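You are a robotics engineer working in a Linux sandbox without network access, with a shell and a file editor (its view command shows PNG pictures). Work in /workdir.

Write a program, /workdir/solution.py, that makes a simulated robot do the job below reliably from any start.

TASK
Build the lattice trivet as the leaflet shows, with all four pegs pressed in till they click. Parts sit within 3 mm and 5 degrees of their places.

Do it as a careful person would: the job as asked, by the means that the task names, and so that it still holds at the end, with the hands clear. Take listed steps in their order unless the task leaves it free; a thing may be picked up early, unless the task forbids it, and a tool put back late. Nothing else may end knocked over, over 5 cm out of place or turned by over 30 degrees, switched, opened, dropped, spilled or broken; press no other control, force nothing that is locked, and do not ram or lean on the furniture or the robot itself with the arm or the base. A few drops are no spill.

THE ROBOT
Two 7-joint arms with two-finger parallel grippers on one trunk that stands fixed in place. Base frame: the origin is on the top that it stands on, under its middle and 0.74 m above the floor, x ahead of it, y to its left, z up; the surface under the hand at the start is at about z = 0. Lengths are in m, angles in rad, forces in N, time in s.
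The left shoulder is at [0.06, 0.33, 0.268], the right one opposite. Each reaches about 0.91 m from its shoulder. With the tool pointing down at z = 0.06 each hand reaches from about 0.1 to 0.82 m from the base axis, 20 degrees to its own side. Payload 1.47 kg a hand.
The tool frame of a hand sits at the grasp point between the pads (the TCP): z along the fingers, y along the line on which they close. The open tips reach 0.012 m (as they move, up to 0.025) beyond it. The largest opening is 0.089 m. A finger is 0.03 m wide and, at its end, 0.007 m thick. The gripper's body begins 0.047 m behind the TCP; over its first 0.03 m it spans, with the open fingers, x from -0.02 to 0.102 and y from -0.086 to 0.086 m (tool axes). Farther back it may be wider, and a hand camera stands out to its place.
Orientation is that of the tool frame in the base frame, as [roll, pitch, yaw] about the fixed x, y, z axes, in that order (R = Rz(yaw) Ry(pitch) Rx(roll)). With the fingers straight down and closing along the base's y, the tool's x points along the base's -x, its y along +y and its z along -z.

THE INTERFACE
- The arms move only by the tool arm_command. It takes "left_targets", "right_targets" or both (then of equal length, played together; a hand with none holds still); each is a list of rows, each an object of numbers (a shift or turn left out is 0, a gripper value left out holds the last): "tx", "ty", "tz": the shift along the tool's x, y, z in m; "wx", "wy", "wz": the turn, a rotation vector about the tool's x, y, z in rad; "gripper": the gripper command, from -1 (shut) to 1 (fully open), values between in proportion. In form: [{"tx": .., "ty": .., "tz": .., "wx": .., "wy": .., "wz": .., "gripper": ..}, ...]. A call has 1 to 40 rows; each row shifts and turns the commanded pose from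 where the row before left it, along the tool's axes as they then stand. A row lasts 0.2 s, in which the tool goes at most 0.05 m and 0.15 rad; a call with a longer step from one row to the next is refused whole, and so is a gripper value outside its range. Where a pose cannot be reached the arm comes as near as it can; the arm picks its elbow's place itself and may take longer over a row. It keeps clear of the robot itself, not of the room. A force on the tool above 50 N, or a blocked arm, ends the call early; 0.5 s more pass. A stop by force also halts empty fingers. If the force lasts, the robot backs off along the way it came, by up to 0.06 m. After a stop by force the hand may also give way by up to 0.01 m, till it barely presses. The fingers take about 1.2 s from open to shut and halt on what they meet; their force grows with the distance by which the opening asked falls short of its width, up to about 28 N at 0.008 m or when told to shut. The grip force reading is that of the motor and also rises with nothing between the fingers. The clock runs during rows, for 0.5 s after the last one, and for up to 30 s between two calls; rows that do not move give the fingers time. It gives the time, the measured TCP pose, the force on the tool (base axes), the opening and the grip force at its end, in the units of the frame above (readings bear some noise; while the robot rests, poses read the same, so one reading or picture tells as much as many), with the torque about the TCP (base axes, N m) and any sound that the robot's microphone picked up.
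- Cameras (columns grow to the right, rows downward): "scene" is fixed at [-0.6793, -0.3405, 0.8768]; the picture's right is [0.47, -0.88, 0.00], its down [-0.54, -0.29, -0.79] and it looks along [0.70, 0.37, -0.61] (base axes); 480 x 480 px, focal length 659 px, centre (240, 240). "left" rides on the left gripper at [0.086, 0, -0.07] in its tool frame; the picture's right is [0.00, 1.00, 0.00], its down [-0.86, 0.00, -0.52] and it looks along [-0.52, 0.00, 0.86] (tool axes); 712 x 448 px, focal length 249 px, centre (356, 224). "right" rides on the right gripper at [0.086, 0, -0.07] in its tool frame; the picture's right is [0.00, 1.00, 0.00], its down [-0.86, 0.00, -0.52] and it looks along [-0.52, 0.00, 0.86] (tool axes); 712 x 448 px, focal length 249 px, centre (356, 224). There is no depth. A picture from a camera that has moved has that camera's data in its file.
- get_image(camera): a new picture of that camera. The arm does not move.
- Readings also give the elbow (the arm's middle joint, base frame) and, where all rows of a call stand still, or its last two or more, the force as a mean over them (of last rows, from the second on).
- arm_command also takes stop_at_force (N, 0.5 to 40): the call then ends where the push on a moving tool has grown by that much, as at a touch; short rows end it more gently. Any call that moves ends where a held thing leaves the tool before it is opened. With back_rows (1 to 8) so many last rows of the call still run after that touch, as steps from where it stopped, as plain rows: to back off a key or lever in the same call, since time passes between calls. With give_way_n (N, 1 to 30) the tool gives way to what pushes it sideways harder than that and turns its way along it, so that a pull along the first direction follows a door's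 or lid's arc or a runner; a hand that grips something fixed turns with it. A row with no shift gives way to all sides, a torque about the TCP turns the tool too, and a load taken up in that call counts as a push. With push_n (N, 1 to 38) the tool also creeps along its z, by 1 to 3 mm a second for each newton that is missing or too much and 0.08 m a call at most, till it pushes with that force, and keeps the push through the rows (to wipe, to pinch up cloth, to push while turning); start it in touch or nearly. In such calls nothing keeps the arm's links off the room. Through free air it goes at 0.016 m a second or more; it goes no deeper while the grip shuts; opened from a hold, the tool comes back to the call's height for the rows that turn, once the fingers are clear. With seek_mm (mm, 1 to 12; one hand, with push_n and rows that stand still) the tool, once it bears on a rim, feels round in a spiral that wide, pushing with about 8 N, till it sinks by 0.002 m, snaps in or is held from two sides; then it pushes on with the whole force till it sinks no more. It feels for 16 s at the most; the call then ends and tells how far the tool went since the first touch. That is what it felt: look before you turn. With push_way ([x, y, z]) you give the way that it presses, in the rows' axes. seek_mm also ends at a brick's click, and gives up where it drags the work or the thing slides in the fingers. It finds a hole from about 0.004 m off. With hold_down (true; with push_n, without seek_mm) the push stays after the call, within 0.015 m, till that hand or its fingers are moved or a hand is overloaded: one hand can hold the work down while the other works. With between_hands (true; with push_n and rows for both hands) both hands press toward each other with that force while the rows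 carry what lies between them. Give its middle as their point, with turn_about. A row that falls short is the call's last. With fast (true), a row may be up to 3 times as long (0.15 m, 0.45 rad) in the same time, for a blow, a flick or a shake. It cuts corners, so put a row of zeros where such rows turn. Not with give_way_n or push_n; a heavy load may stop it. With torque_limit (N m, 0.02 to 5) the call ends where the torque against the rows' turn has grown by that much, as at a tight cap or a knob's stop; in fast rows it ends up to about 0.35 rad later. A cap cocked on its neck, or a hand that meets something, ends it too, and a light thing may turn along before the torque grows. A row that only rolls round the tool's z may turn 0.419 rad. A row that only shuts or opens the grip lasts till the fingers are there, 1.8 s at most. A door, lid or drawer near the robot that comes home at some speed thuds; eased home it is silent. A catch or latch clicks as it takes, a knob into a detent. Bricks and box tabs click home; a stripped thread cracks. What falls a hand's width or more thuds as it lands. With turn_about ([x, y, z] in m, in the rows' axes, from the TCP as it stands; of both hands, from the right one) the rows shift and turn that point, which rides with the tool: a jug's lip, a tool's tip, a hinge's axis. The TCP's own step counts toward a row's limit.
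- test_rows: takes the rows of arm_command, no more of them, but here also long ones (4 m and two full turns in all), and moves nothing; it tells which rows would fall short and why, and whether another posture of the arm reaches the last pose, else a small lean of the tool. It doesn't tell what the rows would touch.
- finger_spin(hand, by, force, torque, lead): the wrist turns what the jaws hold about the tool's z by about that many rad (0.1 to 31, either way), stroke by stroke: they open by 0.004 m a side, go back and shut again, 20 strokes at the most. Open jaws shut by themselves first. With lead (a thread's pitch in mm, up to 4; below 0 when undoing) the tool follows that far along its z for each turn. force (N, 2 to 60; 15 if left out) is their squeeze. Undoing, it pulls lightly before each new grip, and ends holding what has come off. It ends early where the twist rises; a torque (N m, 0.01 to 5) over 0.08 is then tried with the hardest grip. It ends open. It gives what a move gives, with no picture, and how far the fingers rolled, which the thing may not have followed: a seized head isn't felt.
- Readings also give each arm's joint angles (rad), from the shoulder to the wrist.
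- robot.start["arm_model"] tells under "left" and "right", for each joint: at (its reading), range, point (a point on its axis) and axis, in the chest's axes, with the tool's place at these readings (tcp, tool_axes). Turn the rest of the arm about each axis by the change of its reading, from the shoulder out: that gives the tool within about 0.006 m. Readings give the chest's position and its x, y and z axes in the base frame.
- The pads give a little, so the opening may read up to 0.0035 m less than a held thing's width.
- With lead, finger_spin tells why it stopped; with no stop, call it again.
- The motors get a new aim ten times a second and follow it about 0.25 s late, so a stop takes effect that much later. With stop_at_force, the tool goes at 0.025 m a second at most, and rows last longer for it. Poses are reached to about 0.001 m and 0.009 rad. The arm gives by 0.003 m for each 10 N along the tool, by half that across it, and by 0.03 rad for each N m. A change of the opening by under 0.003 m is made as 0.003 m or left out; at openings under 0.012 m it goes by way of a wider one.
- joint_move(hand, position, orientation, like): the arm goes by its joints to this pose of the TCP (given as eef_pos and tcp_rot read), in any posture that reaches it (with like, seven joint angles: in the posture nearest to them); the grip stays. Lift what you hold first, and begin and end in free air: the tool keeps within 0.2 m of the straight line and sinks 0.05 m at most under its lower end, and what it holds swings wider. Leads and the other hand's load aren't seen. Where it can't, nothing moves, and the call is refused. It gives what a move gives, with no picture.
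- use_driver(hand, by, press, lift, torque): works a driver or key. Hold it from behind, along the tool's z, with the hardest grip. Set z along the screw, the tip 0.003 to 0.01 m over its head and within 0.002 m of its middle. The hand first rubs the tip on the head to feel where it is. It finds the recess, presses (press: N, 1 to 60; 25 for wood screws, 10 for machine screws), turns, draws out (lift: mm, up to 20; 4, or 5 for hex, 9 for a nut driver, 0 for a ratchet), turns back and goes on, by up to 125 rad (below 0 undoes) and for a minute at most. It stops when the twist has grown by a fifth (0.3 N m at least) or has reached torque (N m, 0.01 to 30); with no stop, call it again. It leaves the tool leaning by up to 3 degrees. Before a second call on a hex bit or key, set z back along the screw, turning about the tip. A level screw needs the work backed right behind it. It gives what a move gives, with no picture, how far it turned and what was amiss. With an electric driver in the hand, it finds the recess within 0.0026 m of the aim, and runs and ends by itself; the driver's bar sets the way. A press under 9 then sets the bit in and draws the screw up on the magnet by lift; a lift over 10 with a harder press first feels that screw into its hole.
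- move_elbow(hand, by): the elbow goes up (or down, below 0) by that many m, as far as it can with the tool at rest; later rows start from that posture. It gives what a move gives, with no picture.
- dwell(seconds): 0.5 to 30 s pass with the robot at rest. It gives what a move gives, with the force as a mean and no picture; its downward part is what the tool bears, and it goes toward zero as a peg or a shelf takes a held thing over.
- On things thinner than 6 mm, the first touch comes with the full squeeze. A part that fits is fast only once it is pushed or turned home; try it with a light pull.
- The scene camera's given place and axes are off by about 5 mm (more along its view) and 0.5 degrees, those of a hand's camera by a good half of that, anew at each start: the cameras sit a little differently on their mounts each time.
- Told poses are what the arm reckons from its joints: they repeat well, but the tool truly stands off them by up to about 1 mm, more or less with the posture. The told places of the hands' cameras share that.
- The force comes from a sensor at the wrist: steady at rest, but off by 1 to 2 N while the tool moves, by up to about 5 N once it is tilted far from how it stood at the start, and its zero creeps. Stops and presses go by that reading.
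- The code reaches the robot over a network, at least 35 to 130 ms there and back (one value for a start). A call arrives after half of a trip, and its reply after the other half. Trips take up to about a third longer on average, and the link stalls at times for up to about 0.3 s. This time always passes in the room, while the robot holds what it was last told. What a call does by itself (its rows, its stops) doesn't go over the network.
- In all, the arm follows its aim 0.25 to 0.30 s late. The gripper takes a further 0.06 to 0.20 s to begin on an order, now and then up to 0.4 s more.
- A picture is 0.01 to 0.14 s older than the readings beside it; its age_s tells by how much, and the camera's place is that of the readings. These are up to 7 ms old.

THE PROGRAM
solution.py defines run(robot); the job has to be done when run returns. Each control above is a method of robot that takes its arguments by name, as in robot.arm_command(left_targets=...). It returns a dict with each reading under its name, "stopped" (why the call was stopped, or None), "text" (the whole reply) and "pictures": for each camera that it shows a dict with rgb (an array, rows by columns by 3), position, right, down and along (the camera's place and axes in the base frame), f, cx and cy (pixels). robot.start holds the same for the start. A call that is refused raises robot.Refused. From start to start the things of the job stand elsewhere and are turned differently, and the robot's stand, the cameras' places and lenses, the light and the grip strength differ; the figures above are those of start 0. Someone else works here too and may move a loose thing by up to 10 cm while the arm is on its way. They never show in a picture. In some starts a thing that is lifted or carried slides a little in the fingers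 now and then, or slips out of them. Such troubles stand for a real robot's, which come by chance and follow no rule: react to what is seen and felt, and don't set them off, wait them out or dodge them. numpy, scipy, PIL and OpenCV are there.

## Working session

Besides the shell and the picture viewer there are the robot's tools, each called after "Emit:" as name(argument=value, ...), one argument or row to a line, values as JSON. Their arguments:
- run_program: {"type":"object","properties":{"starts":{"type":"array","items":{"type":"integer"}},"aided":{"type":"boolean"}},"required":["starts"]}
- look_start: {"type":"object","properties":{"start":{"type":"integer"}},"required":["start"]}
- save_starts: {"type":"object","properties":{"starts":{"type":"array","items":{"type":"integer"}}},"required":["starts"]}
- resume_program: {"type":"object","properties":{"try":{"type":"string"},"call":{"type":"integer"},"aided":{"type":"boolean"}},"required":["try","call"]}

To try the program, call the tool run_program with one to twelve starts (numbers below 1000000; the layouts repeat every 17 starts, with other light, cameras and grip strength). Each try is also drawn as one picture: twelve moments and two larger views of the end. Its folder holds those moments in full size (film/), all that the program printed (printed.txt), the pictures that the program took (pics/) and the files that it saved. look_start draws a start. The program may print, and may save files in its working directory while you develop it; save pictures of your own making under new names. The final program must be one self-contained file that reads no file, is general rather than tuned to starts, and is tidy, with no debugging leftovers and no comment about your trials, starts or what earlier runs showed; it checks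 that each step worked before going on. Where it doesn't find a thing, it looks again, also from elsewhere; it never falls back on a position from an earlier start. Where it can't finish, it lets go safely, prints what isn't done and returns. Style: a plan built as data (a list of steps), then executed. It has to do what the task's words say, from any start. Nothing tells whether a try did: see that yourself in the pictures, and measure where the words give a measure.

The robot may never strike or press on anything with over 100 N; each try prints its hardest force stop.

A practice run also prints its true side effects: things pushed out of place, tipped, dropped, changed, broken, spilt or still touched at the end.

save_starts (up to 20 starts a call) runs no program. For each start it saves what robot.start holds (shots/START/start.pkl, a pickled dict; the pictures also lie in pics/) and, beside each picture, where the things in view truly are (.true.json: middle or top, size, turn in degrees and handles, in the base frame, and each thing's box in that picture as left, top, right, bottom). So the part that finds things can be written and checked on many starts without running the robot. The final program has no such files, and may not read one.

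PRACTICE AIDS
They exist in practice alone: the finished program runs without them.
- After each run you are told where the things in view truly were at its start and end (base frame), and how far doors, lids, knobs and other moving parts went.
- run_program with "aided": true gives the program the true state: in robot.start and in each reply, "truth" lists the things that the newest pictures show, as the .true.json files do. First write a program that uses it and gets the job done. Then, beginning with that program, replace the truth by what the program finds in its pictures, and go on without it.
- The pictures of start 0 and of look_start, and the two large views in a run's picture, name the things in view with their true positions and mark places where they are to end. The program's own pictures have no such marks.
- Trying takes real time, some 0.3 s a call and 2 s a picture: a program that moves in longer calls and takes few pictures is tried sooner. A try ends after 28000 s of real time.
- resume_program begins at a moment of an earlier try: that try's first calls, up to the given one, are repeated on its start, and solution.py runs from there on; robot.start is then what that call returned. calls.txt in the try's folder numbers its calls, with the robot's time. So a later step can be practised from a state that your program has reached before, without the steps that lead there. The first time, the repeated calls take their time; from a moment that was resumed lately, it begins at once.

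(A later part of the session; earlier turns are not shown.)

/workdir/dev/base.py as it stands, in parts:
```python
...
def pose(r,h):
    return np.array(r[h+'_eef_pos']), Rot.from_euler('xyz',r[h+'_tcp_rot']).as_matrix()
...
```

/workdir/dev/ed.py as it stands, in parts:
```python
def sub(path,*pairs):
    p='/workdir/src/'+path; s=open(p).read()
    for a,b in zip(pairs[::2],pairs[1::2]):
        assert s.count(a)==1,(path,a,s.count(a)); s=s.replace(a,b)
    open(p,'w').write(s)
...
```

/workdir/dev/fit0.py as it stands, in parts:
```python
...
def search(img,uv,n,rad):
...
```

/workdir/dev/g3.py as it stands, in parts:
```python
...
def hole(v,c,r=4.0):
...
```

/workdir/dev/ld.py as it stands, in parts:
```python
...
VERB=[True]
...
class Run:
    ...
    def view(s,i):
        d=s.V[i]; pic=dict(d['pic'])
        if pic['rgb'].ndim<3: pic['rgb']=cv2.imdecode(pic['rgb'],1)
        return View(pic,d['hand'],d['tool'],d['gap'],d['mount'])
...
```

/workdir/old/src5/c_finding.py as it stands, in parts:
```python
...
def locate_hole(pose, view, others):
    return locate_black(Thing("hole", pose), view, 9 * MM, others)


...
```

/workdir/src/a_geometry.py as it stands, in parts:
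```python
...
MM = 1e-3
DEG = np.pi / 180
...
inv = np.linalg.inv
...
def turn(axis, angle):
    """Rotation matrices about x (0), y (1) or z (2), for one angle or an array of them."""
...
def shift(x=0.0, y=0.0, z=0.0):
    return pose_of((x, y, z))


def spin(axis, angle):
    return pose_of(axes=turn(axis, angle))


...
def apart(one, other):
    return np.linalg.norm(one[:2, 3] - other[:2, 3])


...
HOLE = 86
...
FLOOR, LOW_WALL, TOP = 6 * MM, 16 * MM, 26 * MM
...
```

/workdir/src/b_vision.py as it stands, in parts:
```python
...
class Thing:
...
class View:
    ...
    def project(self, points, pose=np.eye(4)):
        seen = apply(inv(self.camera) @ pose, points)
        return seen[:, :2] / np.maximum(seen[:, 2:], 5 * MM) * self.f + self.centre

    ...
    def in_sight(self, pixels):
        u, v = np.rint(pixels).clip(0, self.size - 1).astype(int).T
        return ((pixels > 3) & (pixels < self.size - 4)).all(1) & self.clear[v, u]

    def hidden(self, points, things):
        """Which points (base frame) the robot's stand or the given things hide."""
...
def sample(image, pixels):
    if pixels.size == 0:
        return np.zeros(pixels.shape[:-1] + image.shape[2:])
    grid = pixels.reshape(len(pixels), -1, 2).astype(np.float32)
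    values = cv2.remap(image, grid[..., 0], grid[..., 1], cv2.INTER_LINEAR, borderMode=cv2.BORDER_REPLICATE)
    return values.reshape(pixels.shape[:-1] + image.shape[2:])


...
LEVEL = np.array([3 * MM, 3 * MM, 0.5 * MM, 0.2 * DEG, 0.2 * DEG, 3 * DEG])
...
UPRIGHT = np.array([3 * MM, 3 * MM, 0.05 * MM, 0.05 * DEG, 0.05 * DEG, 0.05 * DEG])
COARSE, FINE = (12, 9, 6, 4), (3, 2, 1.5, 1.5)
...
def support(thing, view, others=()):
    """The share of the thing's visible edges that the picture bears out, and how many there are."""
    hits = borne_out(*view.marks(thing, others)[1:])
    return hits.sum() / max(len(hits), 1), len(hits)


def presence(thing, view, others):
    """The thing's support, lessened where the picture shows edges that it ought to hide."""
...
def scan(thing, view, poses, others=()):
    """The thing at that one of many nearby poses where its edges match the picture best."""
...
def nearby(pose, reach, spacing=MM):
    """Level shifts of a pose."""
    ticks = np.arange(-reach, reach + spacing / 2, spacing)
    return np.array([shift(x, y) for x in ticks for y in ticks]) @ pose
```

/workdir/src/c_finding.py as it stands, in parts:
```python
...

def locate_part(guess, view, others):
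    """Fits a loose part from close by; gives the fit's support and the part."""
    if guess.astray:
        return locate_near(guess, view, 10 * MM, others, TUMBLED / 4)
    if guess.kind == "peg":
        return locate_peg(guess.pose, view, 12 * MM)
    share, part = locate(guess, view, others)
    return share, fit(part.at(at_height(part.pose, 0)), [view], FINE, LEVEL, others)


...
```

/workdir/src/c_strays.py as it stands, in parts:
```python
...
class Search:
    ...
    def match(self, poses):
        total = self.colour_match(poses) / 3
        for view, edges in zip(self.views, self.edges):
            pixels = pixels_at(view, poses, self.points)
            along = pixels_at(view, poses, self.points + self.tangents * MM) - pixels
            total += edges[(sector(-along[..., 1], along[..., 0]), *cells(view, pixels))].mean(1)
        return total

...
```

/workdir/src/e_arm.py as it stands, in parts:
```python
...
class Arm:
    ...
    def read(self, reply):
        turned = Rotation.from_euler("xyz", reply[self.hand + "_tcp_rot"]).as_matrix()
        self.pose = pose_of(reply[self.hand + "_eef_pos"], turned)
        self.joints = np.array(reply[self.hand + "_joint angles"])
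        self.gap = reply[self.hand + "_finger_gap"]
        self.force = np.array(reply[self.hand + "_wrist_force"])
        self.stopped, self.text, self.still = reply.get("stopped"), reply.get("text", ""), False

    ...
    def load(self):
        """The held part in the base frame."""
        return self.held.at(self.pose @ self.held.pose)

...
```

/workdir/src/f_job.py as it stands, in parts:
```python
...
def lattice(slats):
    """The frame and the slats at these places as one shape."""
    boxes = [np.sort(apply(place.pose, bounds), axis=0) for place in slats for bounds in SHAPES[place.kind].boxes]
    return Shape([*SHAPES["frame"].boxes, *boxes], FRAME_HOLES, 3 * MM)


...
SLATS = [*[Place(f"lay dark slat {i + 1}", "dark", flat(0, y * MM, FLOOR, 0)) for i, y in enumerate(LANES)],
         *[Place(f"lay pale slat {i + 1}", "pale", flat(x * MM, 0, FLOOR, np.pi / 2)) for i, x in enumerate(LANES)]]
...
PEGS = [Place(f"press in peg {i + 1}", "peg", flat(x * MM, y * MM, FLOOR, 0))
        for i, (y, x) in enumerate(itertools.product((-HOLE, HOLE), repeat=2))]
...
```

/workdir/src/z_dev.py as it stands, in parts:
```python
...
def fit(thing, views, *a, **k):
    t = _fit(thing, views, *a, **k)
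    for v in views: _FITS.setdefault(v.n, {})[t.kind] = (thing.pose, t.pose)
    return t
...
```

View /workdir/dev/z.png

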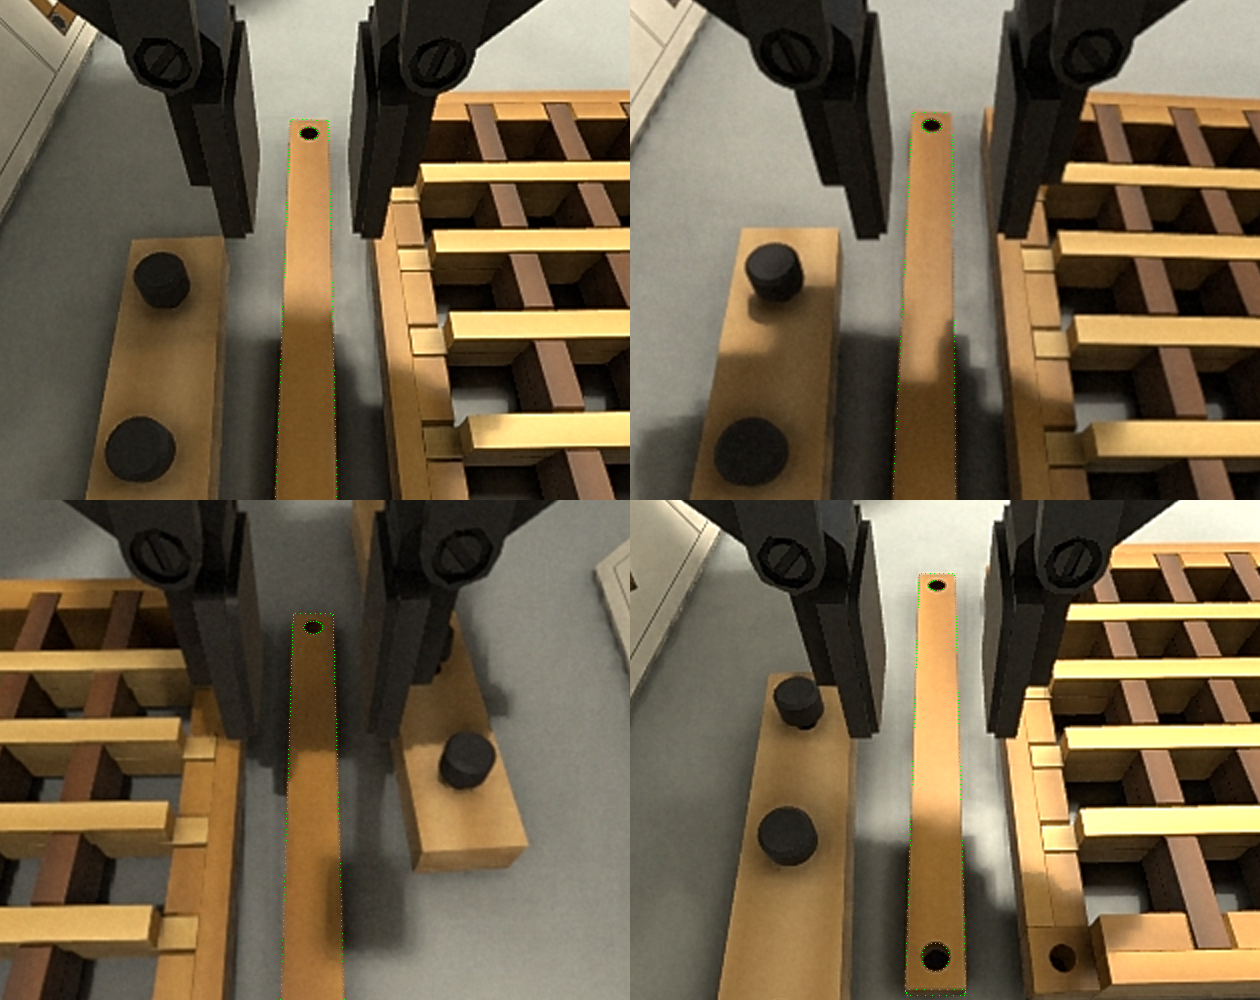

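```bash
cd /workdir/dev && cat > kj.py <<'E'
import sys,pickle,glob,re,numpy as np
for d in sorted(sum([glob.glob('/workdir/runs/'+a+'*') for a in sys.argv[1:]],[])):
    import os
    if os.path.exists(d+'/views2.pkl'):
        f=open(d+'/views2.pkl','rb'); T=[]
        while f.peek(1): T.append(pickle.load(f)['truth'])
    elif os.path.exists(d+'/views.pkl'): T=[v['truth'] for v in pickle.load(open(d+'/views.pkl','rb'))[0]]
    else: continue
    L=open(d+'/log.txt').read().split('\n')
    for i,l in enumerate(L):
        m=re.match(r'\[(\d+)\|\d+\] hole (\S+) \[(.*)\]',l)
        if not m: continue
        n=int(m[1]); seq=[]
        for k in L[i+1:i+7]:
            if not k.startswith(f'[{n}|'): break
            mm=re.search(r'(entered|pushed (\d+) \w+) \[(.*?)\] \[(.*?)\]',k)
            if mm: seq.append(f"{float(mm[3].split()[2]):.0f}N:{float(mm[4].split()[2]):.1f}")
        K=lambda t:[np.array(x['centre'])*1e3 for x in t or [] if 'keeper' in x['name']]
        a,b=K(T[n-1]),K(T[n]) if n<len(T) else []
        mv=[round(min(np.linalg.norm(p-q) for q in b)) for p in a] if b else '?'
        print(d[-11:],n,m[2][:4],[round(float(x),1) for x in m[3].split()[:2]],' '.join(seq),mv)
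E
python kj.py 035 039 038 | cut -c1-130
```

```text
035_start34 71 1 [-0.3, 0.7] 2N:14.9 7N:12.9 8N:7.3 [0, 0]
035_start34 76 1 [-0.2, -0.4] 2N:14.4 6N:11.9 9N:5.7 [1, 0]
035_start34 81 1 [-0.4, 0.7] 2N:14.5 7N:12.8 7N:6.9 [0, 5]
035_start34 86 1 [-5.8, -5.3] 0N:14.5 8N:13.4 5N:8.7 14N:6.5 [0, 5]
035_start35 73 1 [-0.1, 0.5] 0N:17.4 7N:12.9 8N:6.9 [0, 1]
035_start35 78 1 [0.5, -0.1] 1N:15.0 2N:8.1 10N:5.3 [1, 1]
035_start35 83 1 [-0.4, 0.1] 2N:14.4 7N:12.4 7N:6.3 [0, 0]
035_start35 88 1 [0.4, -0.3] 1N:14.6 6N:12.1 9N:5.7 [0, 0]
035_start36 95 1 [-0.2, 0.5] 3N:14.9 6N:13.4 7N:7.5 [0, 2]
035_start36 100 1 [-1.2, -0.4] 2N:15.0 6N:12.8 9N:6.9 [11, 2]
035_start36 105 0.53 [-6.3, -0.3]  [0, 0]
035_start36 144 1 [-0.7, -0.1] 2N:15.7 4N:11.9 9N:7.4 [0, 0]
035_start36 149 1 [-0.1, -2.5] -0N:14.2 7N:12.9 9N:6.9 [0, 2]
035_start37 87 1 [-0.2, -0.4] 2N:14.7 5N:10.1 10N:5.9 [0, 0]
035_start37 92 1 [-1.2, 0.0] 1N:14.6 8N:12.3 8N:7.0 [0, 1]
035_start37 97 1 [-0.2, -0.1] 2N:15.0 6N:12.9 9N:6.9 [0, 1]
035_start37 102 1 [-1.7, -2.0] 0N:13.6 8N:12.4 9N:6.3 [0, 2]
035_start38 87 1 [-0.6, -0.2] 3N:15.2 7N:13.8 7N:7.6 [0, 0]
035_start38 92 1 [0.3, -0.2] 3N:15.3 7N:13.2 10N:7.1 [0, 0]
035_start38 97 1 [-0.3, -0.2] 3N:14.9 8N:13.1 5N:8.3 14N:6.4 [0, 0]
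035_start38 102 1 [0.3, -0.3] 3N:15.2 7N:13.4 6N:7.6 [0, 0]
035_start39 71 1 [-0.1, 0.0] 1N:14.3 7N:12.3 7N:6.5 [0, 0]
035_start39 76 1 [-0.5, 0.1] 0N:14.0 4N:7.1 [0, 1]
035_start39 81 1 [-0.4, 0.6] -0N:16.5 3N:8.2 9N:4.6 [1, 0]
035_start39 86 1 [0.3, 0.1] -0N:17.2 2N:12.0 8N:5.2 [0, 0]
035_start40 82 1 [0.1, 0.4] 1N:14.3 4N:10.1 10N:5.8 [0, 0]
035_start40 87 1 [-0.8, -0.1] 2N:14.4 7N:12.6 5N:7.0 [0, 0]
035_start40 92 1 [-0.3, -1.1] 1N:16.1 6N:11.9 6N:6.1 [1, 0]
035_start40 97 1 [0.6, 0.2] 1N:17.4 4N:10.6 9N:4.6 [0, 1]
035_start41 77 1 [-0.7, -0.1] 1N:14.4 4N:8.2 11N:5.3 [1, 6]
035_start41 82 0.78 [4.7, -5.2] 0N:13.6 4N:8.6 10N:5.2 [0, 8]
035_start41 87 1 [-0.6, 0.1] 0N:14.1 4N:8.7 10N:4.8 [0, 0]
035_start41 92 1 [-4.5, -3.9] 0N:14.2 4N:8.2 10N:5.7 [1, 4]
035_start46 100 1 [-0.7, 0.7] 1N:14.6 8N:12.6 7N:7.0 [0, 1]
035_start46 105 1 [-0.4, 1.2] 0N:13.9 3N:7.8 [2, 0]
035_start46 110 1 [-0.3, 0.3] 1N:14.4 3N:10.2 10N:5.4 [1, 0]
035_start46 115 1 [2.5, -1.7] -0N:13.8 6N:13.1 6N:7.6 [3, 0]
038_start34 15 1 [0.4, 0.7] 3N:14.7 7N:13.3 6N:7.1 [0, 0]
038_start34 19 1 [0.7, 12.8] 1N:13.5 7N:12.6 10N:6.4 [6, 0]
038_start34 23 0.37 [-6.0, -1.0]  [0, 0]
038_start34 58 1 [-1.4, 0.5] 0N:18.1 [0, 0]
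038_start34 60 1 [-1.5, 0.6] 0N:17.7 [0, 1]
038_start34 65 1 [-1.9, -0.6] 0N:13.7 7N:13.2 6N:7.9 [1, 3]
038_start34 69 1 [-0.9, -1.3] 2N:15.2 7N:13.7 5N:9.5 12N:6.5 [1, 1]
039_start42 71 1 [-0.2, 0.5] 2N:15.1 8N:13.2 6N:7.7 [0, 0]
039_start42 75 1 [-0.0, 0.5] 1N:15.1 6N:13.2 6N:7.3 [0, 0]
039_start42 79 1 [-0.4, -0.1] 2N:15.4 7N:13.8 9N:7.8 [0, 0]
039_start42 83 1 [-0.2, 0.1] 3N:15.2 7N:13.4 8N:7.8 [0, 0]
039_start43 68 1 [0.5, 0.3] 3N:14.6 7N:13.3 11N:12.5 13N:6.3 [0, 0]
039_start43 72 1 [0.3, 0.5] 1N:14.1 4N:7.2 [0, 2]
039_start43 76 1 [-1.5, 1.7] 0N:16.8 6N:12.2 7N:6.3 [0, 2]
039_start43 80 1 [0.1, 0.1] 0N:14.1 6N:11.4 8N:5.6 [0, 1]
039_start44 87 1 [0.2, 0.4] 2N:14.9 7N:13.3 7N:7.4 [0, 0]
039_start44 91 1 [0.0, 0.5] 2N:14.8 6N:13.2 5N:9.2 13N:6.2 [0, 0]
039_start44 95 1 [-0.4, -0.5] 0N:14.3 3N:8.0 9N:4.7 [1, 4]
039_start44 99 1 [-0.1, -8.3] 0N:13.3 7N:12.0 8N:6.3 [1, 4]
039_start45 71 0.79 [12.8, 0.3] 0N:14.1 4N:8.2 9N:5.7 [1, 47]
039_start45 75 0.84 [12.8, -0.3] 1N:19.6 [0, 1]
039_start45 77 0.84 [13.1, -0.2] 1N:19.5 [0, 0]
039_start45 82 0.5 [-1.0, -0.0]  [0, 0]
039_start45 97 0.56 [12.7, -0.6]  [0, 0]
039_start45 112 0.43 [-7.1, 1.4]  [0, 0]
039_start45 128 0.68 [13.1, -0.3] 1N:19.6 [0, 0]
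039_start45 130 0.69 [13.6, -0.1] 1N:19.4 [0, 0]
039_start45 135 0.37 [5.4, -5.8]  [0, 0]
039_start47 113 1 [0.1, -0.6] 3N:14.9 7N:13.7 6N:8.2 12N:6.2 [1, 0]
039_start47 117 1 [0.2, -0.4] 3N:14.9 7N:13.8 6N:8.6 14N:6.6 [0, 0]
039_start47 121 1 [-1.0, 0.1] 2N:14.7 7N:13.0 8N:7.1 [1, 0]
039_start47 125 1 [-0.4, -0.5] 2N:14.7 4N:10.8 9N:6.1 [0, 0]
039_start48 87 1 [0.2, -0.6] 2N:14.8 7N:13.6 9N:12.8 12N:6.6 ?
039_start48 91 1 [-0.2, -0.4] 1N:14.7 8N:12.8 5N:7.1 ?
039_start48 95 0.53 [-5.8, 0.4]  ?
039_start49 83 1 [-0.5, -0.4] 3N:15.5 7N:13.5 9N:7.7 [0, 1]
039_start49 87 1 [-0.3, -0.4] 0N:13.8 5N:10.0 10N:5.0 [0, 7]
039_start49 91 1 [-4.4, 4.5] -0N:13.5 7N:12.7 9N:7.0 [1, 8]
039_start49 95 1 [-0.3, -2.0] 0N:16.7 7N:12.7 6N:8.4 12N:5.7 [0, 1]
039_start50 68 1 [0.2, 0.5] 1N:14.6 6N:12.7 6N:9.6 15N:5.6 [0, 1]
039_start50 72 1 [-0.4, 0.3] 0N:14.3 3N:6.8 [0, 0]
039_start50 76 1 [0.0, 0.3] 1N:17.4 7N:13.1 11N:11.9 13N:6.2 [0, 1]
039_start50 80 1 [-0.6, -0.3] 2N:14.9 7N:13.3 10N:6.6 [0, 1]
```

```bash
cd /workdir && ls old old/src1; for d in old/src1 old/src2 old/src3 old/src4; do echo "== $d"; grep -h -A22 "def lower_peg" $d/*.py | awk 'NR>1 && /def /{exit} {print}' | cut -c1-150; done; ls runs | cut -c1-3 | uniq | tr '\n' ' '; python - <<'E'
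import json,glob
f=sorted(glob.glob('/workdir/shots/*/pics/*right*.true.json'))[0]
for t in json.load(open(f)) if isinstance(json.load(open(f)),list) else json.load(open(f))['things']:
    if 'peg' in t['name']: print(t); break
E
```

```text
old:
src1
src2
src3
src4
src5
src6

old/src1:
a_geometry.py
b_vision.py
c_finding.py
d_kinematics.py
e_arm.py
f_job.py
z_dev.py
== old/src1
    def lower_peg(self, carry, held):
        arm = carry.arm
        tool, held = self.line_up(carry, held, shift(z=24 * MM))
        touched = arm.feel(shift(z=-24 * MM) @ tool, force=6)
        note("entered", touched, arm.force, step_of(inv(self.frame.pose @ carry.slot) @ arm.pose @ held) * 1e3, arm.text[:300])

== old/src2
    def lower_peg(self, arm, slot):
        seat = self.line_up(arm, slot, shift(z=24 * MM))
        off = [(0, 0), (1.5, 0), (0, 1.5), (-1.5, -1.5)][len(self.placed) - 10]
        arm.move(shift(off[0] * MM, off[1] * MM, -2 * MM) @ arm.aim)
        for k in range(2):
            arm.send([{"tx": 0.0}] * 2, push_n=10, seek_mm=3)
            arm.aim = arm.pose
            note("seek", off, arm.force, step_of(inv(seat) @ arm.load().pose) * 1e3, [l for l in arm.text.split("\n") if not l.startswith(("left", "ri
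            if (inv(seat) @ arm.load().pose)[2, 3] < 9 * MM:
                break
        arm.look()
        return True

== old/src3
    def lower_peg(self, arm, slot):
        """Goes into the keeper's hole, and on till the peg is stuck."""
        view = self.line_up(arm, slot, shift(z=TOP - FLOOR + 15 * MM))
        seat = self.frame.pose @ slot
        share, hole = locate_hole(seat @ shift(z=TOP - FLOOR), view, [arm.load()])
        note("hole", share, step_of(inv(seat) @ hole.pose) * 1e3)
        if share < 0.6 or apart(hole.pose, seat) > 3 * MM:
            raise Trouble("the keeper's hole is not in line")
        grip = inv(arm.held.pose)
        arm.move(hole.pose @ shift(z=3 * MM) @ grip, step=0.015)
        arm.settle()
        arm.feel(hole.pose @ shift(z=-4 * MM) @ grip, seat @ shift(z=14 * MM) @ grip, force=5)
        note("entered", arm.force, step_of(inv(seat) @ arm.load().pose) * 1e3)
        if self.peg_is_in(arm):
            arm.push(8)
            note("pushed", arm.force, step_of(inv(seat) @ arm.load().pose) * 1e3)
        return self.peg_is_in(arm)

== old/src4
    def lower_peg(self, arm, slot):
        """Goes into the keeper's hole, draws that over the frame's, and pushes on till the peg is stuck."""
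        view = self.line_up(arm, slot, shift(z=TOP - FLOOR + 15 * MM))
        seat = self.frame.pose @ slot
        share, hole = locate_hole(seat @ shift(z=TOP - FLOOR), view, [arm.load()])
        note("hole", share, step_of(inv(seat) @ hole.pose) * 1e3)
        if share < 0.6:
            raise Trouble("the keeper's hole is not to be seen")
        grip = inv(arm.held.pose)
        arm.move(hole.pose @ shift(z=3 * MM) @ grip, step=0.015)
        arm.settle()
        arm.feel(hole.pose @ shift(z=-6 * MM) @ grip, force=4)
        note("entered", arm.force, step_of(inv(seat) @ arm.load().pose) * 1e3)
        if arm.load().pose[2, 3] > hole.pose[2, 3] - 2.5 * MM:
            return False
        if apart(arm.load().pose, seat) > 0.8 * MM:
            arm.feel(at_height(seat @ grip, arm.aim[2, 3]), force=5)
        arm.push(8)
        note("pushed", arm.force, step_of(inv(seat) @ arm.load().pose) * 1e3)
        return self.peg_is_in(arm)

002 003 004 005 006 007 008 009 010 011 012 013 014 015 016 017 018 019 020 021 022 023 024 025 026 027 028 029 030 031 032 033 034 035 036 037 038 039 {'name': 'black peg', 'centre': [0.46, 0.095, 0.019], 'size': [0.016, 0.016, 0.03], 'yaw': -142.0, 'tilt': 0, 'foot_top_z': [0.004, 0.034], 'box': [429, 131, 441, 143]}
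```

```bash
cd /workdir && sed -n 26,239p src/b_vision.py; sed -n 1,74p src/c_finding.py
```

```text
@dataclass(eq=False)
class Thing:
    kind: str
    pose: np.ndarray
    shape: Shape = None

    def __post_init__(self):
        self.shape = self.shape or SHAPES[self.kind]

    def at(self, pose):
        return Thing(self.kind, pose, self.shape)

    @property
    def middle(self):
        return apply(self.pose, self.shape.bounds.mean(0))

    @property
    def top(self):
        return apply(self.pose, corners(self.shape.bounds))[:, 2].max()

    @property
    def astray(self):
        """Whether a loose part lies otherwise than it came: rolled over, tilted or on top of something."""
        height, play = (PEG_IN_BLOCK, 2.3 * MM) if self.kind == "peg" else (0, 4.5 * MM)
        return self.shape.roll > 0 or self.pose[2, 2] < np.cos(3 * DEG) or abs(self.pose[2, 3] - height) > play

    def distance(self, points):
        return box_distance(self.shape.boxes, apply(inv(self.pose), points))

    def rolled(self, quarters):
        """The same bar, described with another of its long faces as its underside."""
        shape = ROLLED[self.kind][(self.shape.roll + quarters) % len(ROLLED[self.kind])]
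        move = shift(z=self.shape.size[2] / 2) @ spin(0, -quarters * np.pi / 2) @ shift(z=-shape.size[2] / 2)
        return Thing(self.kind, self.pose @ move, shape)

    def alike(self, pose):
        """The same part as it lies, described by a pose that may be turned end for end."""
        mirrored = self.shape.roll % 2 and pose[:3, 0] @ self.pose[:3, 0] < 0
        return (self.rolled(2) if mirrored else self).at(pose)

    def righted(self):
        """The same part, described with its y axis as level as can be; a bar's z axis points up, a peg's x axis down."""
        if self.kind == "peg":
            return self.at(self.pose @ spin(2, np.arctan2(-self.pose[2, 1], -self.pose[2, 0])))
        return max(map(self.rolled, range(4)), key=lambda bar: bar.pose[2, 2])


class View:
    """A hand camera's picture, prepared for measuring."""

    def __init__(self, picture, hand, tool, gap, mount):
        self.rgb = picture["rgb"]
        self.image = cv2.GaussianBlur(self.rgb.astype(np.float32), (0, 0), 0.6)
        self.shade = -self.image.mean(2)
        self.hand, self.tool, self.gap, self.f = hand, tool, gap, picture["f"]
        self.centre = np.array([picture["cx"], picture["cy"]]) - 0.5
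        self.size = np.array(self.rgb.shape[1::-1])
        warmth = cv2.GaussianBlur(np.log((self.image[..., 0] + 4) / (self.image[..., 2] + 4)), (0, 0), 0.7)
        self.remount(mount)
        calm = np.where(self.clear, cv2.blur(warmth, (7, 7)), 9).astype(np.float32)
        table = cv2.blur(cv2.morphologyEx(calm, cv2.MORPH_OPEN, np.ones((91, 91))).clip(max=1), (31, 31))
        self.wood = np.clip((warmth - table - 0.12) / 0.16, 0, 1)

    def remount(self, mount):
        """Sets the camera's pose in the tool's frame, and masks the gripper."""
        self.camera = self.tool @ mount
        self.clear = ~self.paint([corners(b) for b in finger_boxes(self.gap)], self.tool)
        self.clear[-32:] = False

    def project(self, points, pose=np.eye(4)):
        seen = apply(inv(self.camera) @ pose, points)
        return seen[:, :2] / np.maximum(seen[:, 2:], 5 * MM) * self.f + self.centre

    def paint(self, hulls, pose):
        mask = np.zeros(self.size[::-1], np.uint8)
        for hull in hulls:
            outline = cv2.convexHull((self.project(hull, pose).clip(-3e4, 3e4) * 16).astype(np.int32))
            cv2.fillConvexPoly(mask, outline, 1, shift=4)
        return mask > 0

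    def in_sight(self, pixels):
        u, v = np.rint(pixels).clip(0, self.size - 1).astype(int).T
        return ((pixels > 3) & (pixels < self.size - 4)).all(1) & self.clear[v, u]

    def hidden(self, points, things):
        """Which points (base frame) the robot's stand or the given things hide."""
        eye = self.camera[:3, 3]
        covered = behind(np.vstack([STAND, COLUMNS]), eye, points)
        for thing in things:
            back = inv(thing.pose)
            near = behind(thing.shape.bounds[None], apply(back, eye), apply(back, points))
            covered[near] |= behind(thing.shape.boxes, apply(back, eye), apply(back, points[near]))
        return covered

    def edges(self, thing, others):
        """The thing's visible edge samples: their points, pixels and normals in the picture."""
        points, tangents = thing.shape.edges(apply(inv(thing.pose), self.camera[:3, 3]))
        pixels = self.project(points, thing.pose)
        seen = self.in_sight(pixels) & ~self.hidden(apply(thing.pose, points), others)
        points, pixels = points[seen], pixels[seen]
        along = self.project(points + tangents[seen] * 0.1 * MM, thing.pose) - pixels
        return points, pixels, along[:, ::-1] * (-1, 1) / (np.linalg.norm(along, axis=1, keepdims=True) + 1e-9)

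    def outline(self, thing, others):
        """The edge samples on the thing's silhouette, with their normals pointing out."""
        points, pixels, normals = self.edges(thing, others)
        mask = self.paint(thing.shape.hulls(), thing.pose).astype(np.float32)
        side = sample(mask, pixels - 2 * normals) - sample(mask, pixels + 2 * normals)
        rim = np.abs(side) > 0.7
        return points[rim], pixels[rim], normals[rim] * np.sign(side[rim])[:, None]

    def marks(self, thing, others, wide=False):
        """The edge samples by which to find a thing, the layer that shows them, and the least step that counts."""
        if thing.shape.black:
            return *self.outline(thing, others), self.shade, 5
        return (*self.outline(thing, others), self.wood, 0.12) if wide else (*self.edges(thing, others), self.image, 4)


def sample(image, pixels):
    if pixels.size == 0:
        return np.zeros(pixels.shape[:-1] + image.shape[2:])
    grid = pixels.reshape(len(pixels), -1, 2).astype(np.float32)
    values = cv2.remap(image, grid[..., 0], grid[..., 1], cv2.INTER_LINEAR, borderMode=cv2.BORDER_REPLICATE)
    return values.reshape(pixels.shape[:-1] + image.shape[2:])


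def find_edges(image, pixels, normals, radius):
    """Offset and strength of the edge across each pixel: any edge in a colour image, a fall in a plain one."""
    steps = np.arange(-radius - 1, radius + 1.01, 0.5)
    line = pixels[:, None] + steps[:, None] * normals[:, None]
    aside = (normals[:, ::-1] * (-1, 1))[:, None]
    values = sum(sample(image, line + k * aside) for k in (-1, 0, 1)) / 3
    fall = values[:, :-2] - values[:, 2:]
    strength = np.linalg.norm(fall, axis=2) if fall.ndim == 3 else fall
    steps = steps[1:-1]
    best = (strength * np.exp(-0.5 * (steps / radius) ** 2)).argmax(1).clip(1, len(steps) - 2)
    before, peak, after = (strength[np.arange(len(best)), best + k] for k in (-1, 0, 1))
    fine = np.clip(0.5 * (before - after) / np.minimum(before - 2 * peak + after, -1e-6), -1, 1)
    return steps[best] + 0.5 * fine, peak


# How far a pose may be off before a fit: x, y, z, roll, pitch, yaw in the thing's own axes.
ON_TABLE = np.array([20 * MM, 20 * MM, 1 * MM, 0.2 * DEG, 0.2 * DEG, 10 * DEG])
AFLOAT = np.array([20 * MM, 20 * MM, 5 * MM, 1 * DEG, 1 * DEG, 10 * DEG])
LEVEL = np.array([3 * MM, 3 * MM, 0.5 * MM, 0.2 * DEG, 0.2 * DEG, 3 * DEG])
IN_HAND = np.array([1 * MM, 2 * MM, 0.5 * MM, 0.3 * DEG, 0.4 * DEG, 1.5 * DEG])
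TUMBLED = np.array([3 * MM, 3 * MM, 3 * MM, 6 * DEG, 6 * DEG, 6 * DEG])
UPRIGHT = np.array([3 * MM, 3 * MM, 0.05 * MM, 0.05 * DEG, 0.05 * DEG, 0.05 * DEG])
COARSE, FINE = (12, 9, 6, 4), (3, 2, 1.5, 1.5)


def fit(thing, views, radii, slack, others=()):
    """Moves the thing till its edges lie on those in the views; wide searches use its outline against the table."""
    step = np.zeros(6)
    for radius in radii:
        now, matches = thing.at(thing.pose @ twist(step)), []
        for view in views:
            points, pixels, normals, layer, least = view.marks(now, others, radius > FINE[0])
            offsets, strength = find_edges(layer, pixels, normals, radius)
            good = strength > least
            matches.append((view, points[good], (pixels + offsets[:, None] * normals)[good], normals[good]))

        def misses(x):
            pose = thing.pose @ twist(x)
            return np.concatenate([((v.project(p, pose) - q) * n).sum(1) for v, p, q, n in matches])

        scale = radius / 4
        for _ in range(4):
            miss = misses(step)
            slope = np.column_stack([(misses(step + d) - miss) / 1e-6 for d in np.eye(6) * 1e-6])
            weight = 0.2 / (scale ** 2 + miss ** 2)
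            step = step - np.linalg.solve(slope.T * weight @ slope + np.diag(slack ** -2.0),
                                          slope.T * weight @ miss + step / slack ** 2)
    return thing.at(thing.pose @ twist(step))


def borne_out(pixels, normals, layer, least):
    offsets, strength = find_edges(layer, pixels, normals, 2)
    return (np.abs(offsets) < 0.7) & (strength > least)


def support(thing, view, others=()):
    """The share of the thing's visible edges that the picture bears out, and how many there are."""
    hits = borne_out(*view.marks(thing, others)[1:])
    return hits.sum() / max(len(hits), 1), len(hits)


def presence(thing, view, others):
    """The thing's support, lessened where the picture shows edges that it ought to hide."""
    shown = []
    for other in others:
        points, pixels, normals = view.edges(other, [rest for rest in others if rest is not other])
        covered = view.hidden(apply(other.pose, points), [thing])
        shown += list(borne_out(pixels[covered], normals[covered], view.image, 4))
    return support(thing, view, others)[0] - 0.5 * sum(shown) / max(len(shown), 1)


def scan(thing, view, poses, others=()):
    """The thing at that one of many nearby poses where its edges match the picture best."""
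    points, _, normals, layer, least = view.marks(thing, others)
    scores = []
    for batch in np.array_split(poses, 1 + len(poses) // 2000):
        pixels = view.project((points @ batch[:, :3, :3].transpose(0, 2, 1) + batch[:, None, :3, 3]).reshape(-1, 3))
        seen = view.in_sight(pixels).reshape(len(batch), -1)
        pixels = pixels.reshape(len(batch), -1, 2)
        fall = sample(layer, pixels - normals) - sample(layer, pixels + normals)
        scores.append((np.tanh((np.linalg.norm(fall, axis=2) if fall.ndim == 3 else fall) / (5 * least)) * seen).sum(1))
    return thing.at(poses[np.concatenate(scores).argmax()])


def nearby(pose, reach, spacing=MM):
    """Level shifts of a pose."""
    ticks = np.arange(-reach, reach + spacing / 2, spacing)
    return np.array([shift(x, y) for x in ticks for y in ticks]) @ pose


# ---------------------------------------------------------------- finding things

CELL = 3 * MM
TABLE_AREA = np.array([[-0.2, -0.5], [0.8, 0.8]])


def table_map(views, area, z, layer):
    """What most views agree on at height z over the area, for a layer of the pictures (0 to 1)."""
    x, y = np.meshgrid(*(np.arange(a, b, CELL) for a, b in area.T))
    points = np.column_stack([x.ravel(), y.ravel(), np.full(x.size, z)])
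    votes = np.full((len(views), len(points)), 2, np.float32)
    for vote, view in zip(votes, views):
        pixels = view.project(points)
        ray = points - view.camera[:3, 3]
        seen = view.in_sight(pixels) & (np.hypot(ray[:, 0], ray[:, 1]) < -1.8 * ray[:, 2])
        vote[:] = sample(layer(view), pixels.reshape(*x.shape, 2)).ravel()
        seen[seen & (vote < 0.5)] &= ~view.hidden(points[seen & (vote < 0.5)], ())
        vote[~seen] = 2
    votes.sort(axis=0)
    count = (votes < 2).sum(0)
    return np.where(count > 0, votes[count // 4, np.arange(len(points))], 0.2).astype(np.float32).reshape(x.shape)


def footprint_peaks(evidence, area, footprint, least):
    """The places and turns at which a footprint (boxes) stands out in a table map, best first."""
    reach = int(np.linalg.norm(np.abs(footprint).max((0, 1))[:2]) / CELL) + 6
    x, y = np.meshgrid(*[np.arange(-reach, reach + 1) * CELL] * 2)
    distance = box_distance(footprint + [[0, 0, -1], [0, 0, 1]], np.c_[x.ravel(), y.ravel(), 0 * x.ravel()])
    inner, outer = distance < 0, (distance > 4 * MM) & (distance < 12 * MM)
    kernel = (inner / inner.sum() - outer / outer.sum()).reshape(x.shape).astype(np.float32)
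    yaws = np.arange(0, 180, 3)
    scores = np.array([cv2.filter2D(evidence, -1, cv2.warpAffine(
        kernel, cv2.getRotationMatrix2D((reach, reach), -float(yaw), 1), x.shape), borderType=cv2.BORDER_CONSTANT)
        for yaw in yaws])
    best = scores.max(0)
    rows, columns = np.nonzero((best >= cv2.dilate(best, np.ones((11, 11)))) & (best > least))
    return [(best[r, c], flat(*(area[0] + np.array([c, r]) * CELL), 0, yaws[scores[:, r, c].argmax()] * DEG))
            for r, c in sorted(zip(rows, columns), key=lambda at: -best[at])]


def is_dark_wood(thing, view):
    """The dark wood is redder than the rest of the kit, in any light."""
    pixels = view.project(grid_in(thing.shape.bounds * (0.8, 0, 0) + (0, 0, 9 * MM), 3 * MM), thing.pose)
    pixels = pixels[view.in_sight(pixels) & (sample(view.wood, pixels) > 0.9)]
    if len(pixels) < 5:
        return None
    plain = np.log(view.image[view.clear & (view.wood == 0)][::20] + 4)
    red, green, blue = (np.log(sample(view.image, pixels) + 4) - np.median(plain - plain[:, 1:2], axis=0)).T
    return np.median(red - green) > 0.46 * np.median(red - blue)


def best_views(thing, views):
    """The views that show most of the thing, from near and from above."""
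    def worth(view):
        ray = apply(inv(thing.pose), view.camera[:3, 3])
        points = thing.shape.points[::7]
        seen = view.in_sight(view.project(points, thing.pose)) & ~view.hidden(apply(thing.pose, points), ())
        return seen.mean() ** 4 * abs(view.camera[2, 3]) / np.linalg.norm(ray) ** 2
    return sorted(views, key=worth, reverse=True)


def locate(guess, view, others=()):
    """Fits a roughly known wooden thing in a view; gives the fit's support and the thing."""
    best = (0.0, guess)
    slides = (0,) if guess.kind == "frame" else (0, -16 * MM, 16 * MM)
    for slide, radii in [(0, FINE)] + [(slide, COARSE[1:] + FINE) for slide in slides]:
        thing = fit(guess.at(guess.pose @ shift(slide)), [view], radii, ON_TABLE, others)
        share, count = support(thing, view, others)
        best = max(best, (share * (count > 60), thing), key=first)
    return best
```

```bash
cd /workdir/dev && cat ed.py | head -20; python - <<'E'
from ed import *
sub('c_finding.py','''def locate_part(guess''','''def locate_hole(pose, view, reach, others):
    """Finds a hole as a dark disc with lighter wood all round it; gives that contrast and the hole."""
    poses, ring = nearby(pose, reach, 0.5 * MM), turn(2, np.arange(16) * np.pi / 8)[:, :, 0]
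    levels = []
    for radius in (2.5 * MM, 5.5 * MM):
        points = (poses[:, None, :3, 3] + radius * ring).reshape(-1, 3)
        pixels = view.project(points)
        seen = view.in_sight(pixels) & ~view.hidden(points, others)
        levels.append(np.ma.array(np.log(4 - sample(view.shade, pixels)), mask=~seen).reshape(len(poses), -1))
    inner, outer = levels
    contrast = ((outer.min(1) - inner.mean(1)) * (inner.count(1) + outer.count(1) >= 24)).filled(0)
    return contrast.max(), fit(Thing("hole", poses[contrast.argmax()]), [view], FINE[1:], UPRIGHT / 3, others)


def locate_part(guess''')
E
cat > hh.py <<'E'
from ld import *
import re
VERB[0]=False
for d in sorted(sum([glob.glob('/workdir/runs/'+a+'*') for a in sys.argv[1:]],[])):
    R=Run(d.split('/')[-1]); out=[]
    for l in open(d+'/log.txt'):
        m=re.match(r'\[(\d+)\|\d+\] hole (\S+) \[(.*)\]',l)
        if not m: continue
        n=int(m[1])-1; v=R.view(n); F=R.F[n]; fr=F['frame'][1]; peg=Thing('peg',F['peg'][1])
        pl=min(PEGS,key=lambda p:apart(fr@p.pose,peg.pose)); seat=fr@pl.pose
        c,h=locate_hole(seat@shift(z=TOP-FLOOR),v,13*MM,[peg])
        off=(inv(seat)@h.pose)[:2,3]*1e3; old=(inv(seat)@F['hole'][1])[:2,3]*1e3
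        s=support(h,v,[peg])
        others=[Thing('frame',fr,lattice(tuple(SLATS))),peg]
        inward=-np.sign(pl.pose[0,3])
        base=h.pose@shift(z=LOW_WALL-TOP)
        starts=np.array([base@spin(2,a*DEG)@shift(inward*HOLE*MM) for a in np.arange(-8,8.1,.25)])
        k=scan(Thing('keeper',starts[32]),v,starts,others); k=fit(k,[v],FINE[1:],LEVEL/3,others)
        out.append(f"{c:.2f}/{s[0]:.1f}/{presence(k,v,others):.2f} {off.round(0).astype(int)} d{np.linalg.norm(off-old):.1f}")
    print(d[-11:],' | '.join(out))
E
python hh.py 035 038 039 | cut -c1-330
```

```text
def sub(path,*pairs):
    p='/workdir/src/'+path; s=open(p).read()
    for a,b in zip(pairs[::2],pairs[1::2]):
        assert s.count(a)==1,(path,a,s.count(a)); s=s.replace(a,b)
    open(p,'w').write(s)
def span(path,a,b,new):
    p='/workdir/src/'+path; s=open(p).read(); i=s.index(a); j=s.index(b,i+1) if b else len(s)
    open(p,'w').write(s[:i]+new+s[j:])Traceback (most recent call last):
  File "/workdir/dev/hh.py", line 11, in <module>
    c,h=locate_hole(seat@shift(z=TOP-FLOOR),v,13*MM,[peg])
        ~~~~~~~~~~~^^^^^^^^^^^^^^^^^^^^^^^^^^^^^^^^^^^^^^^
  File "/workdir/src/c_finding.py", line 95, in locate_hole
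    levels.append(np.ma.array(np.log(4 - sample(view.shade, pixels)), mask=~seen).reshape(len(poses), -1))
                                         ~~~~~~^^^^^^^^^^^^^^^^^^^^
  File "/workdir/src/b_vision.py", line 148, in sample
    values = cv2.remap(image, grid[..., 0], grid[..., 1], cv2.INTER_LINEAR, borderMode=cv2.BORDER_REPLICATE)
cv2.error: OpenCV(4.12.0) /io/opencv/modules/imgproc/src/imgwarp.cpp:1713: error: (-215:Assertion failed) dst.cols < SHRT_MAX && dst.rows < SHRT_MAX && src.cols < SHRT_MAX && src.rows < SHRT_MAX in function 'remap'
```

```bash
cd /workdir/dev && python - <<'E'
from ed import *
sub('c_finding.py','''        levels.append(np.ma.array(np.log(4 - sample(view.shade, pixels)), mask=~seen).reshape(len(poses), -1))
''','''        levels.append(np.ma.array(np.log(4 - sample(view.shade, pixels.reshape(len(poses), -1, 2))), mask=~seen))
''')
E
python hh.py 035 038 039 | cut -c1-330
```

```text
035_start34 1.64/1.0/0.93 [ 0 -1] d0.0 | 1.54/1.0/0.76 [0 0] d0.0 | 1.86/1.0/0.66 [ 0 -1] d0.0 | 1.47/1.0/0.68 [0 8] d0.0
035_start35 1.67/1.0/0.75 [0 0] d0.0 | 1.77/1.0/0.73 [0 0] d0.0 | 1.58/1.0/0.54 [0 0] d0.0 | 1.78/1.0/0.76 [0 0] d0.0
035_start36 1.71/1.0/0.93 [ 0 -1] d0.0 | 1.47/1.0/0.60 [1 1] d0.0 | 1.35/0.5/0.23 [6 0] d0.0 | 1.74/1.0/0.66 [1 0] d0.0 | 1.74/1.0/0.79 [0 2] d0.0
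035_start37 1.64/1.0/0.94 [0 0] d0.0 | 1.77/1.0/0.73 [1 1] d0.0 | 1.87/1.0/0.57 [0 0] d0.0 | 2.01/1.0/0.64 [0 3] d0.0
035_start38 1.71/1.0/0.69 [-1  0] d0.0 | 1.66/1.0/0.75 [0 0] d0.0 | 1.72/1.0/0.85 [0 0] d0.0 | 1.82/1.0/0.89 [0 0] d0.0
035_start39 1.66/1.0/0.88 [0 0] d0.0 | 1.75/1.0/0.90 [0 0] d0.0 | 1.78/1.0/0.66 [ 0 -1] d0.0 | 2.00/1.0/0.66 [0 0] d0.0
035_start40 2.18/1.0/0.69 [0 0] d0.0 | 1.79/1.0/0.60 [0 1] d0.0 | 1.79/1.0/0.72 [ 1 -1] d0.0 | 1.85/1.0/0.71 [1 0] d0.0
035_start41 1.77/1.0/0.84 [1 0] d0.0 | 1.29/0.8/0.70 [-7  0] d0.0 | 1.91/1.0/0.57 [1 0] d0.0 | 1.80/1.0/0.59 [0 6] d0.0
035_start46 1.55/1.0/0.79 [-1  0] d0.0 | 2.01/1.0/0.77 [-1  0] d0.0 | 1.85/1.0/0.94 [0 0] d0.0 | 1.67/1.0/0.78 [-1  3] d0.0
038_start34 1.68/1.0/0.97 [ 0 -1] d0.0 | 1.65/1.0/0.61 [ -1 -13] d0.0 | 0.81/0.4/0.27 [5 4] d1.8 | 1.61/1.0/0.70 [1 1] d0.0 | 1.65/1.0/0.69 [1 1] d0.0 | 1.57/1.0/0.94 [2 1] d0.0 | 1.54/1.0/0.64 [0 2] d0.0
039_start42 1.68/1.0/0.95 [ 0 -1] d0.0 | 1.87/1.0/0.65 [ 0 -1] d0.0 | 1.72/1.0/0.71 [0 0] d0.0 | 1.93/1.0/0.64 [0 0] d0.0
039_start43 1.68/1.0/0.84 [0 0] d0.0 | 1.63/1.0/0.58 [ 0 -1] d0.0 | 1.36/1.0/0.46 [2 0] d0.0 | 1.80/1.0/0.66 [0 0] d0.0
039_start44 1.71/1.0/0.95 [0 0] d0.0 | 1.68/1.0/0.66 [0 0] d0.0 | 1.63/1.0/0.95 [0 0] d0.0 | 1.67/1.0/0.77 [0 8] d0.0
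039_start45 1.62/1.0/0.92 [0 0] d13.0 | 0.10/0.1/0.32 [-9  0] d4.2 | 0.10/0.1/0.30 [-8  3] d5.3 | 0.01/0.1/-0.00 [-2 15] d15.8 | 0.03/0.3/-0.00 [ 5 10] d5.2 | 0.33/0.0/0.21 [-18   0] d25.5 | 0.13/0.3/0.01 [ 5 10] d6.2 | 0.06/0.2/0.02 [1 7] d6.8 | 0.28/0.1/-0.06 [-2 18] d15.2
039_start47 1.88/1.0/0.85 [0 1] d0.0 | 1.78/1.0/0.69 [0 0] d0.0 | 1.49/1.0/0.74 [1 1] d0.0 | 1.70/1.0/0.61 [0 1] d0.0
039_start48 1.80/1.0/0.72 [ 0 -1] d0.0 | 1.87/1.0/0.85 [0 0] d0.0 | 1.78/0.6/0.27 [-6 -1] d1.0
039_start49 1.79/1.0/0.70 [ 0 -1] d0.0 | 1.42/1.0/0.71 [0 0] d0.0 | 1.71/1.0/0.75 [-6  0] d0.0 | 1.82/1.0/0.57 [0 2] d0.0
039_start50 1.29/1.0/0.68 [-1  0] d0.0 | 1.68/1.0/0.63 [0 0] d0.0 | 1.55/1.0/0.65 [0 0] d0.0 | 1.62/1.0/0.65 [0 1] d0.0
```

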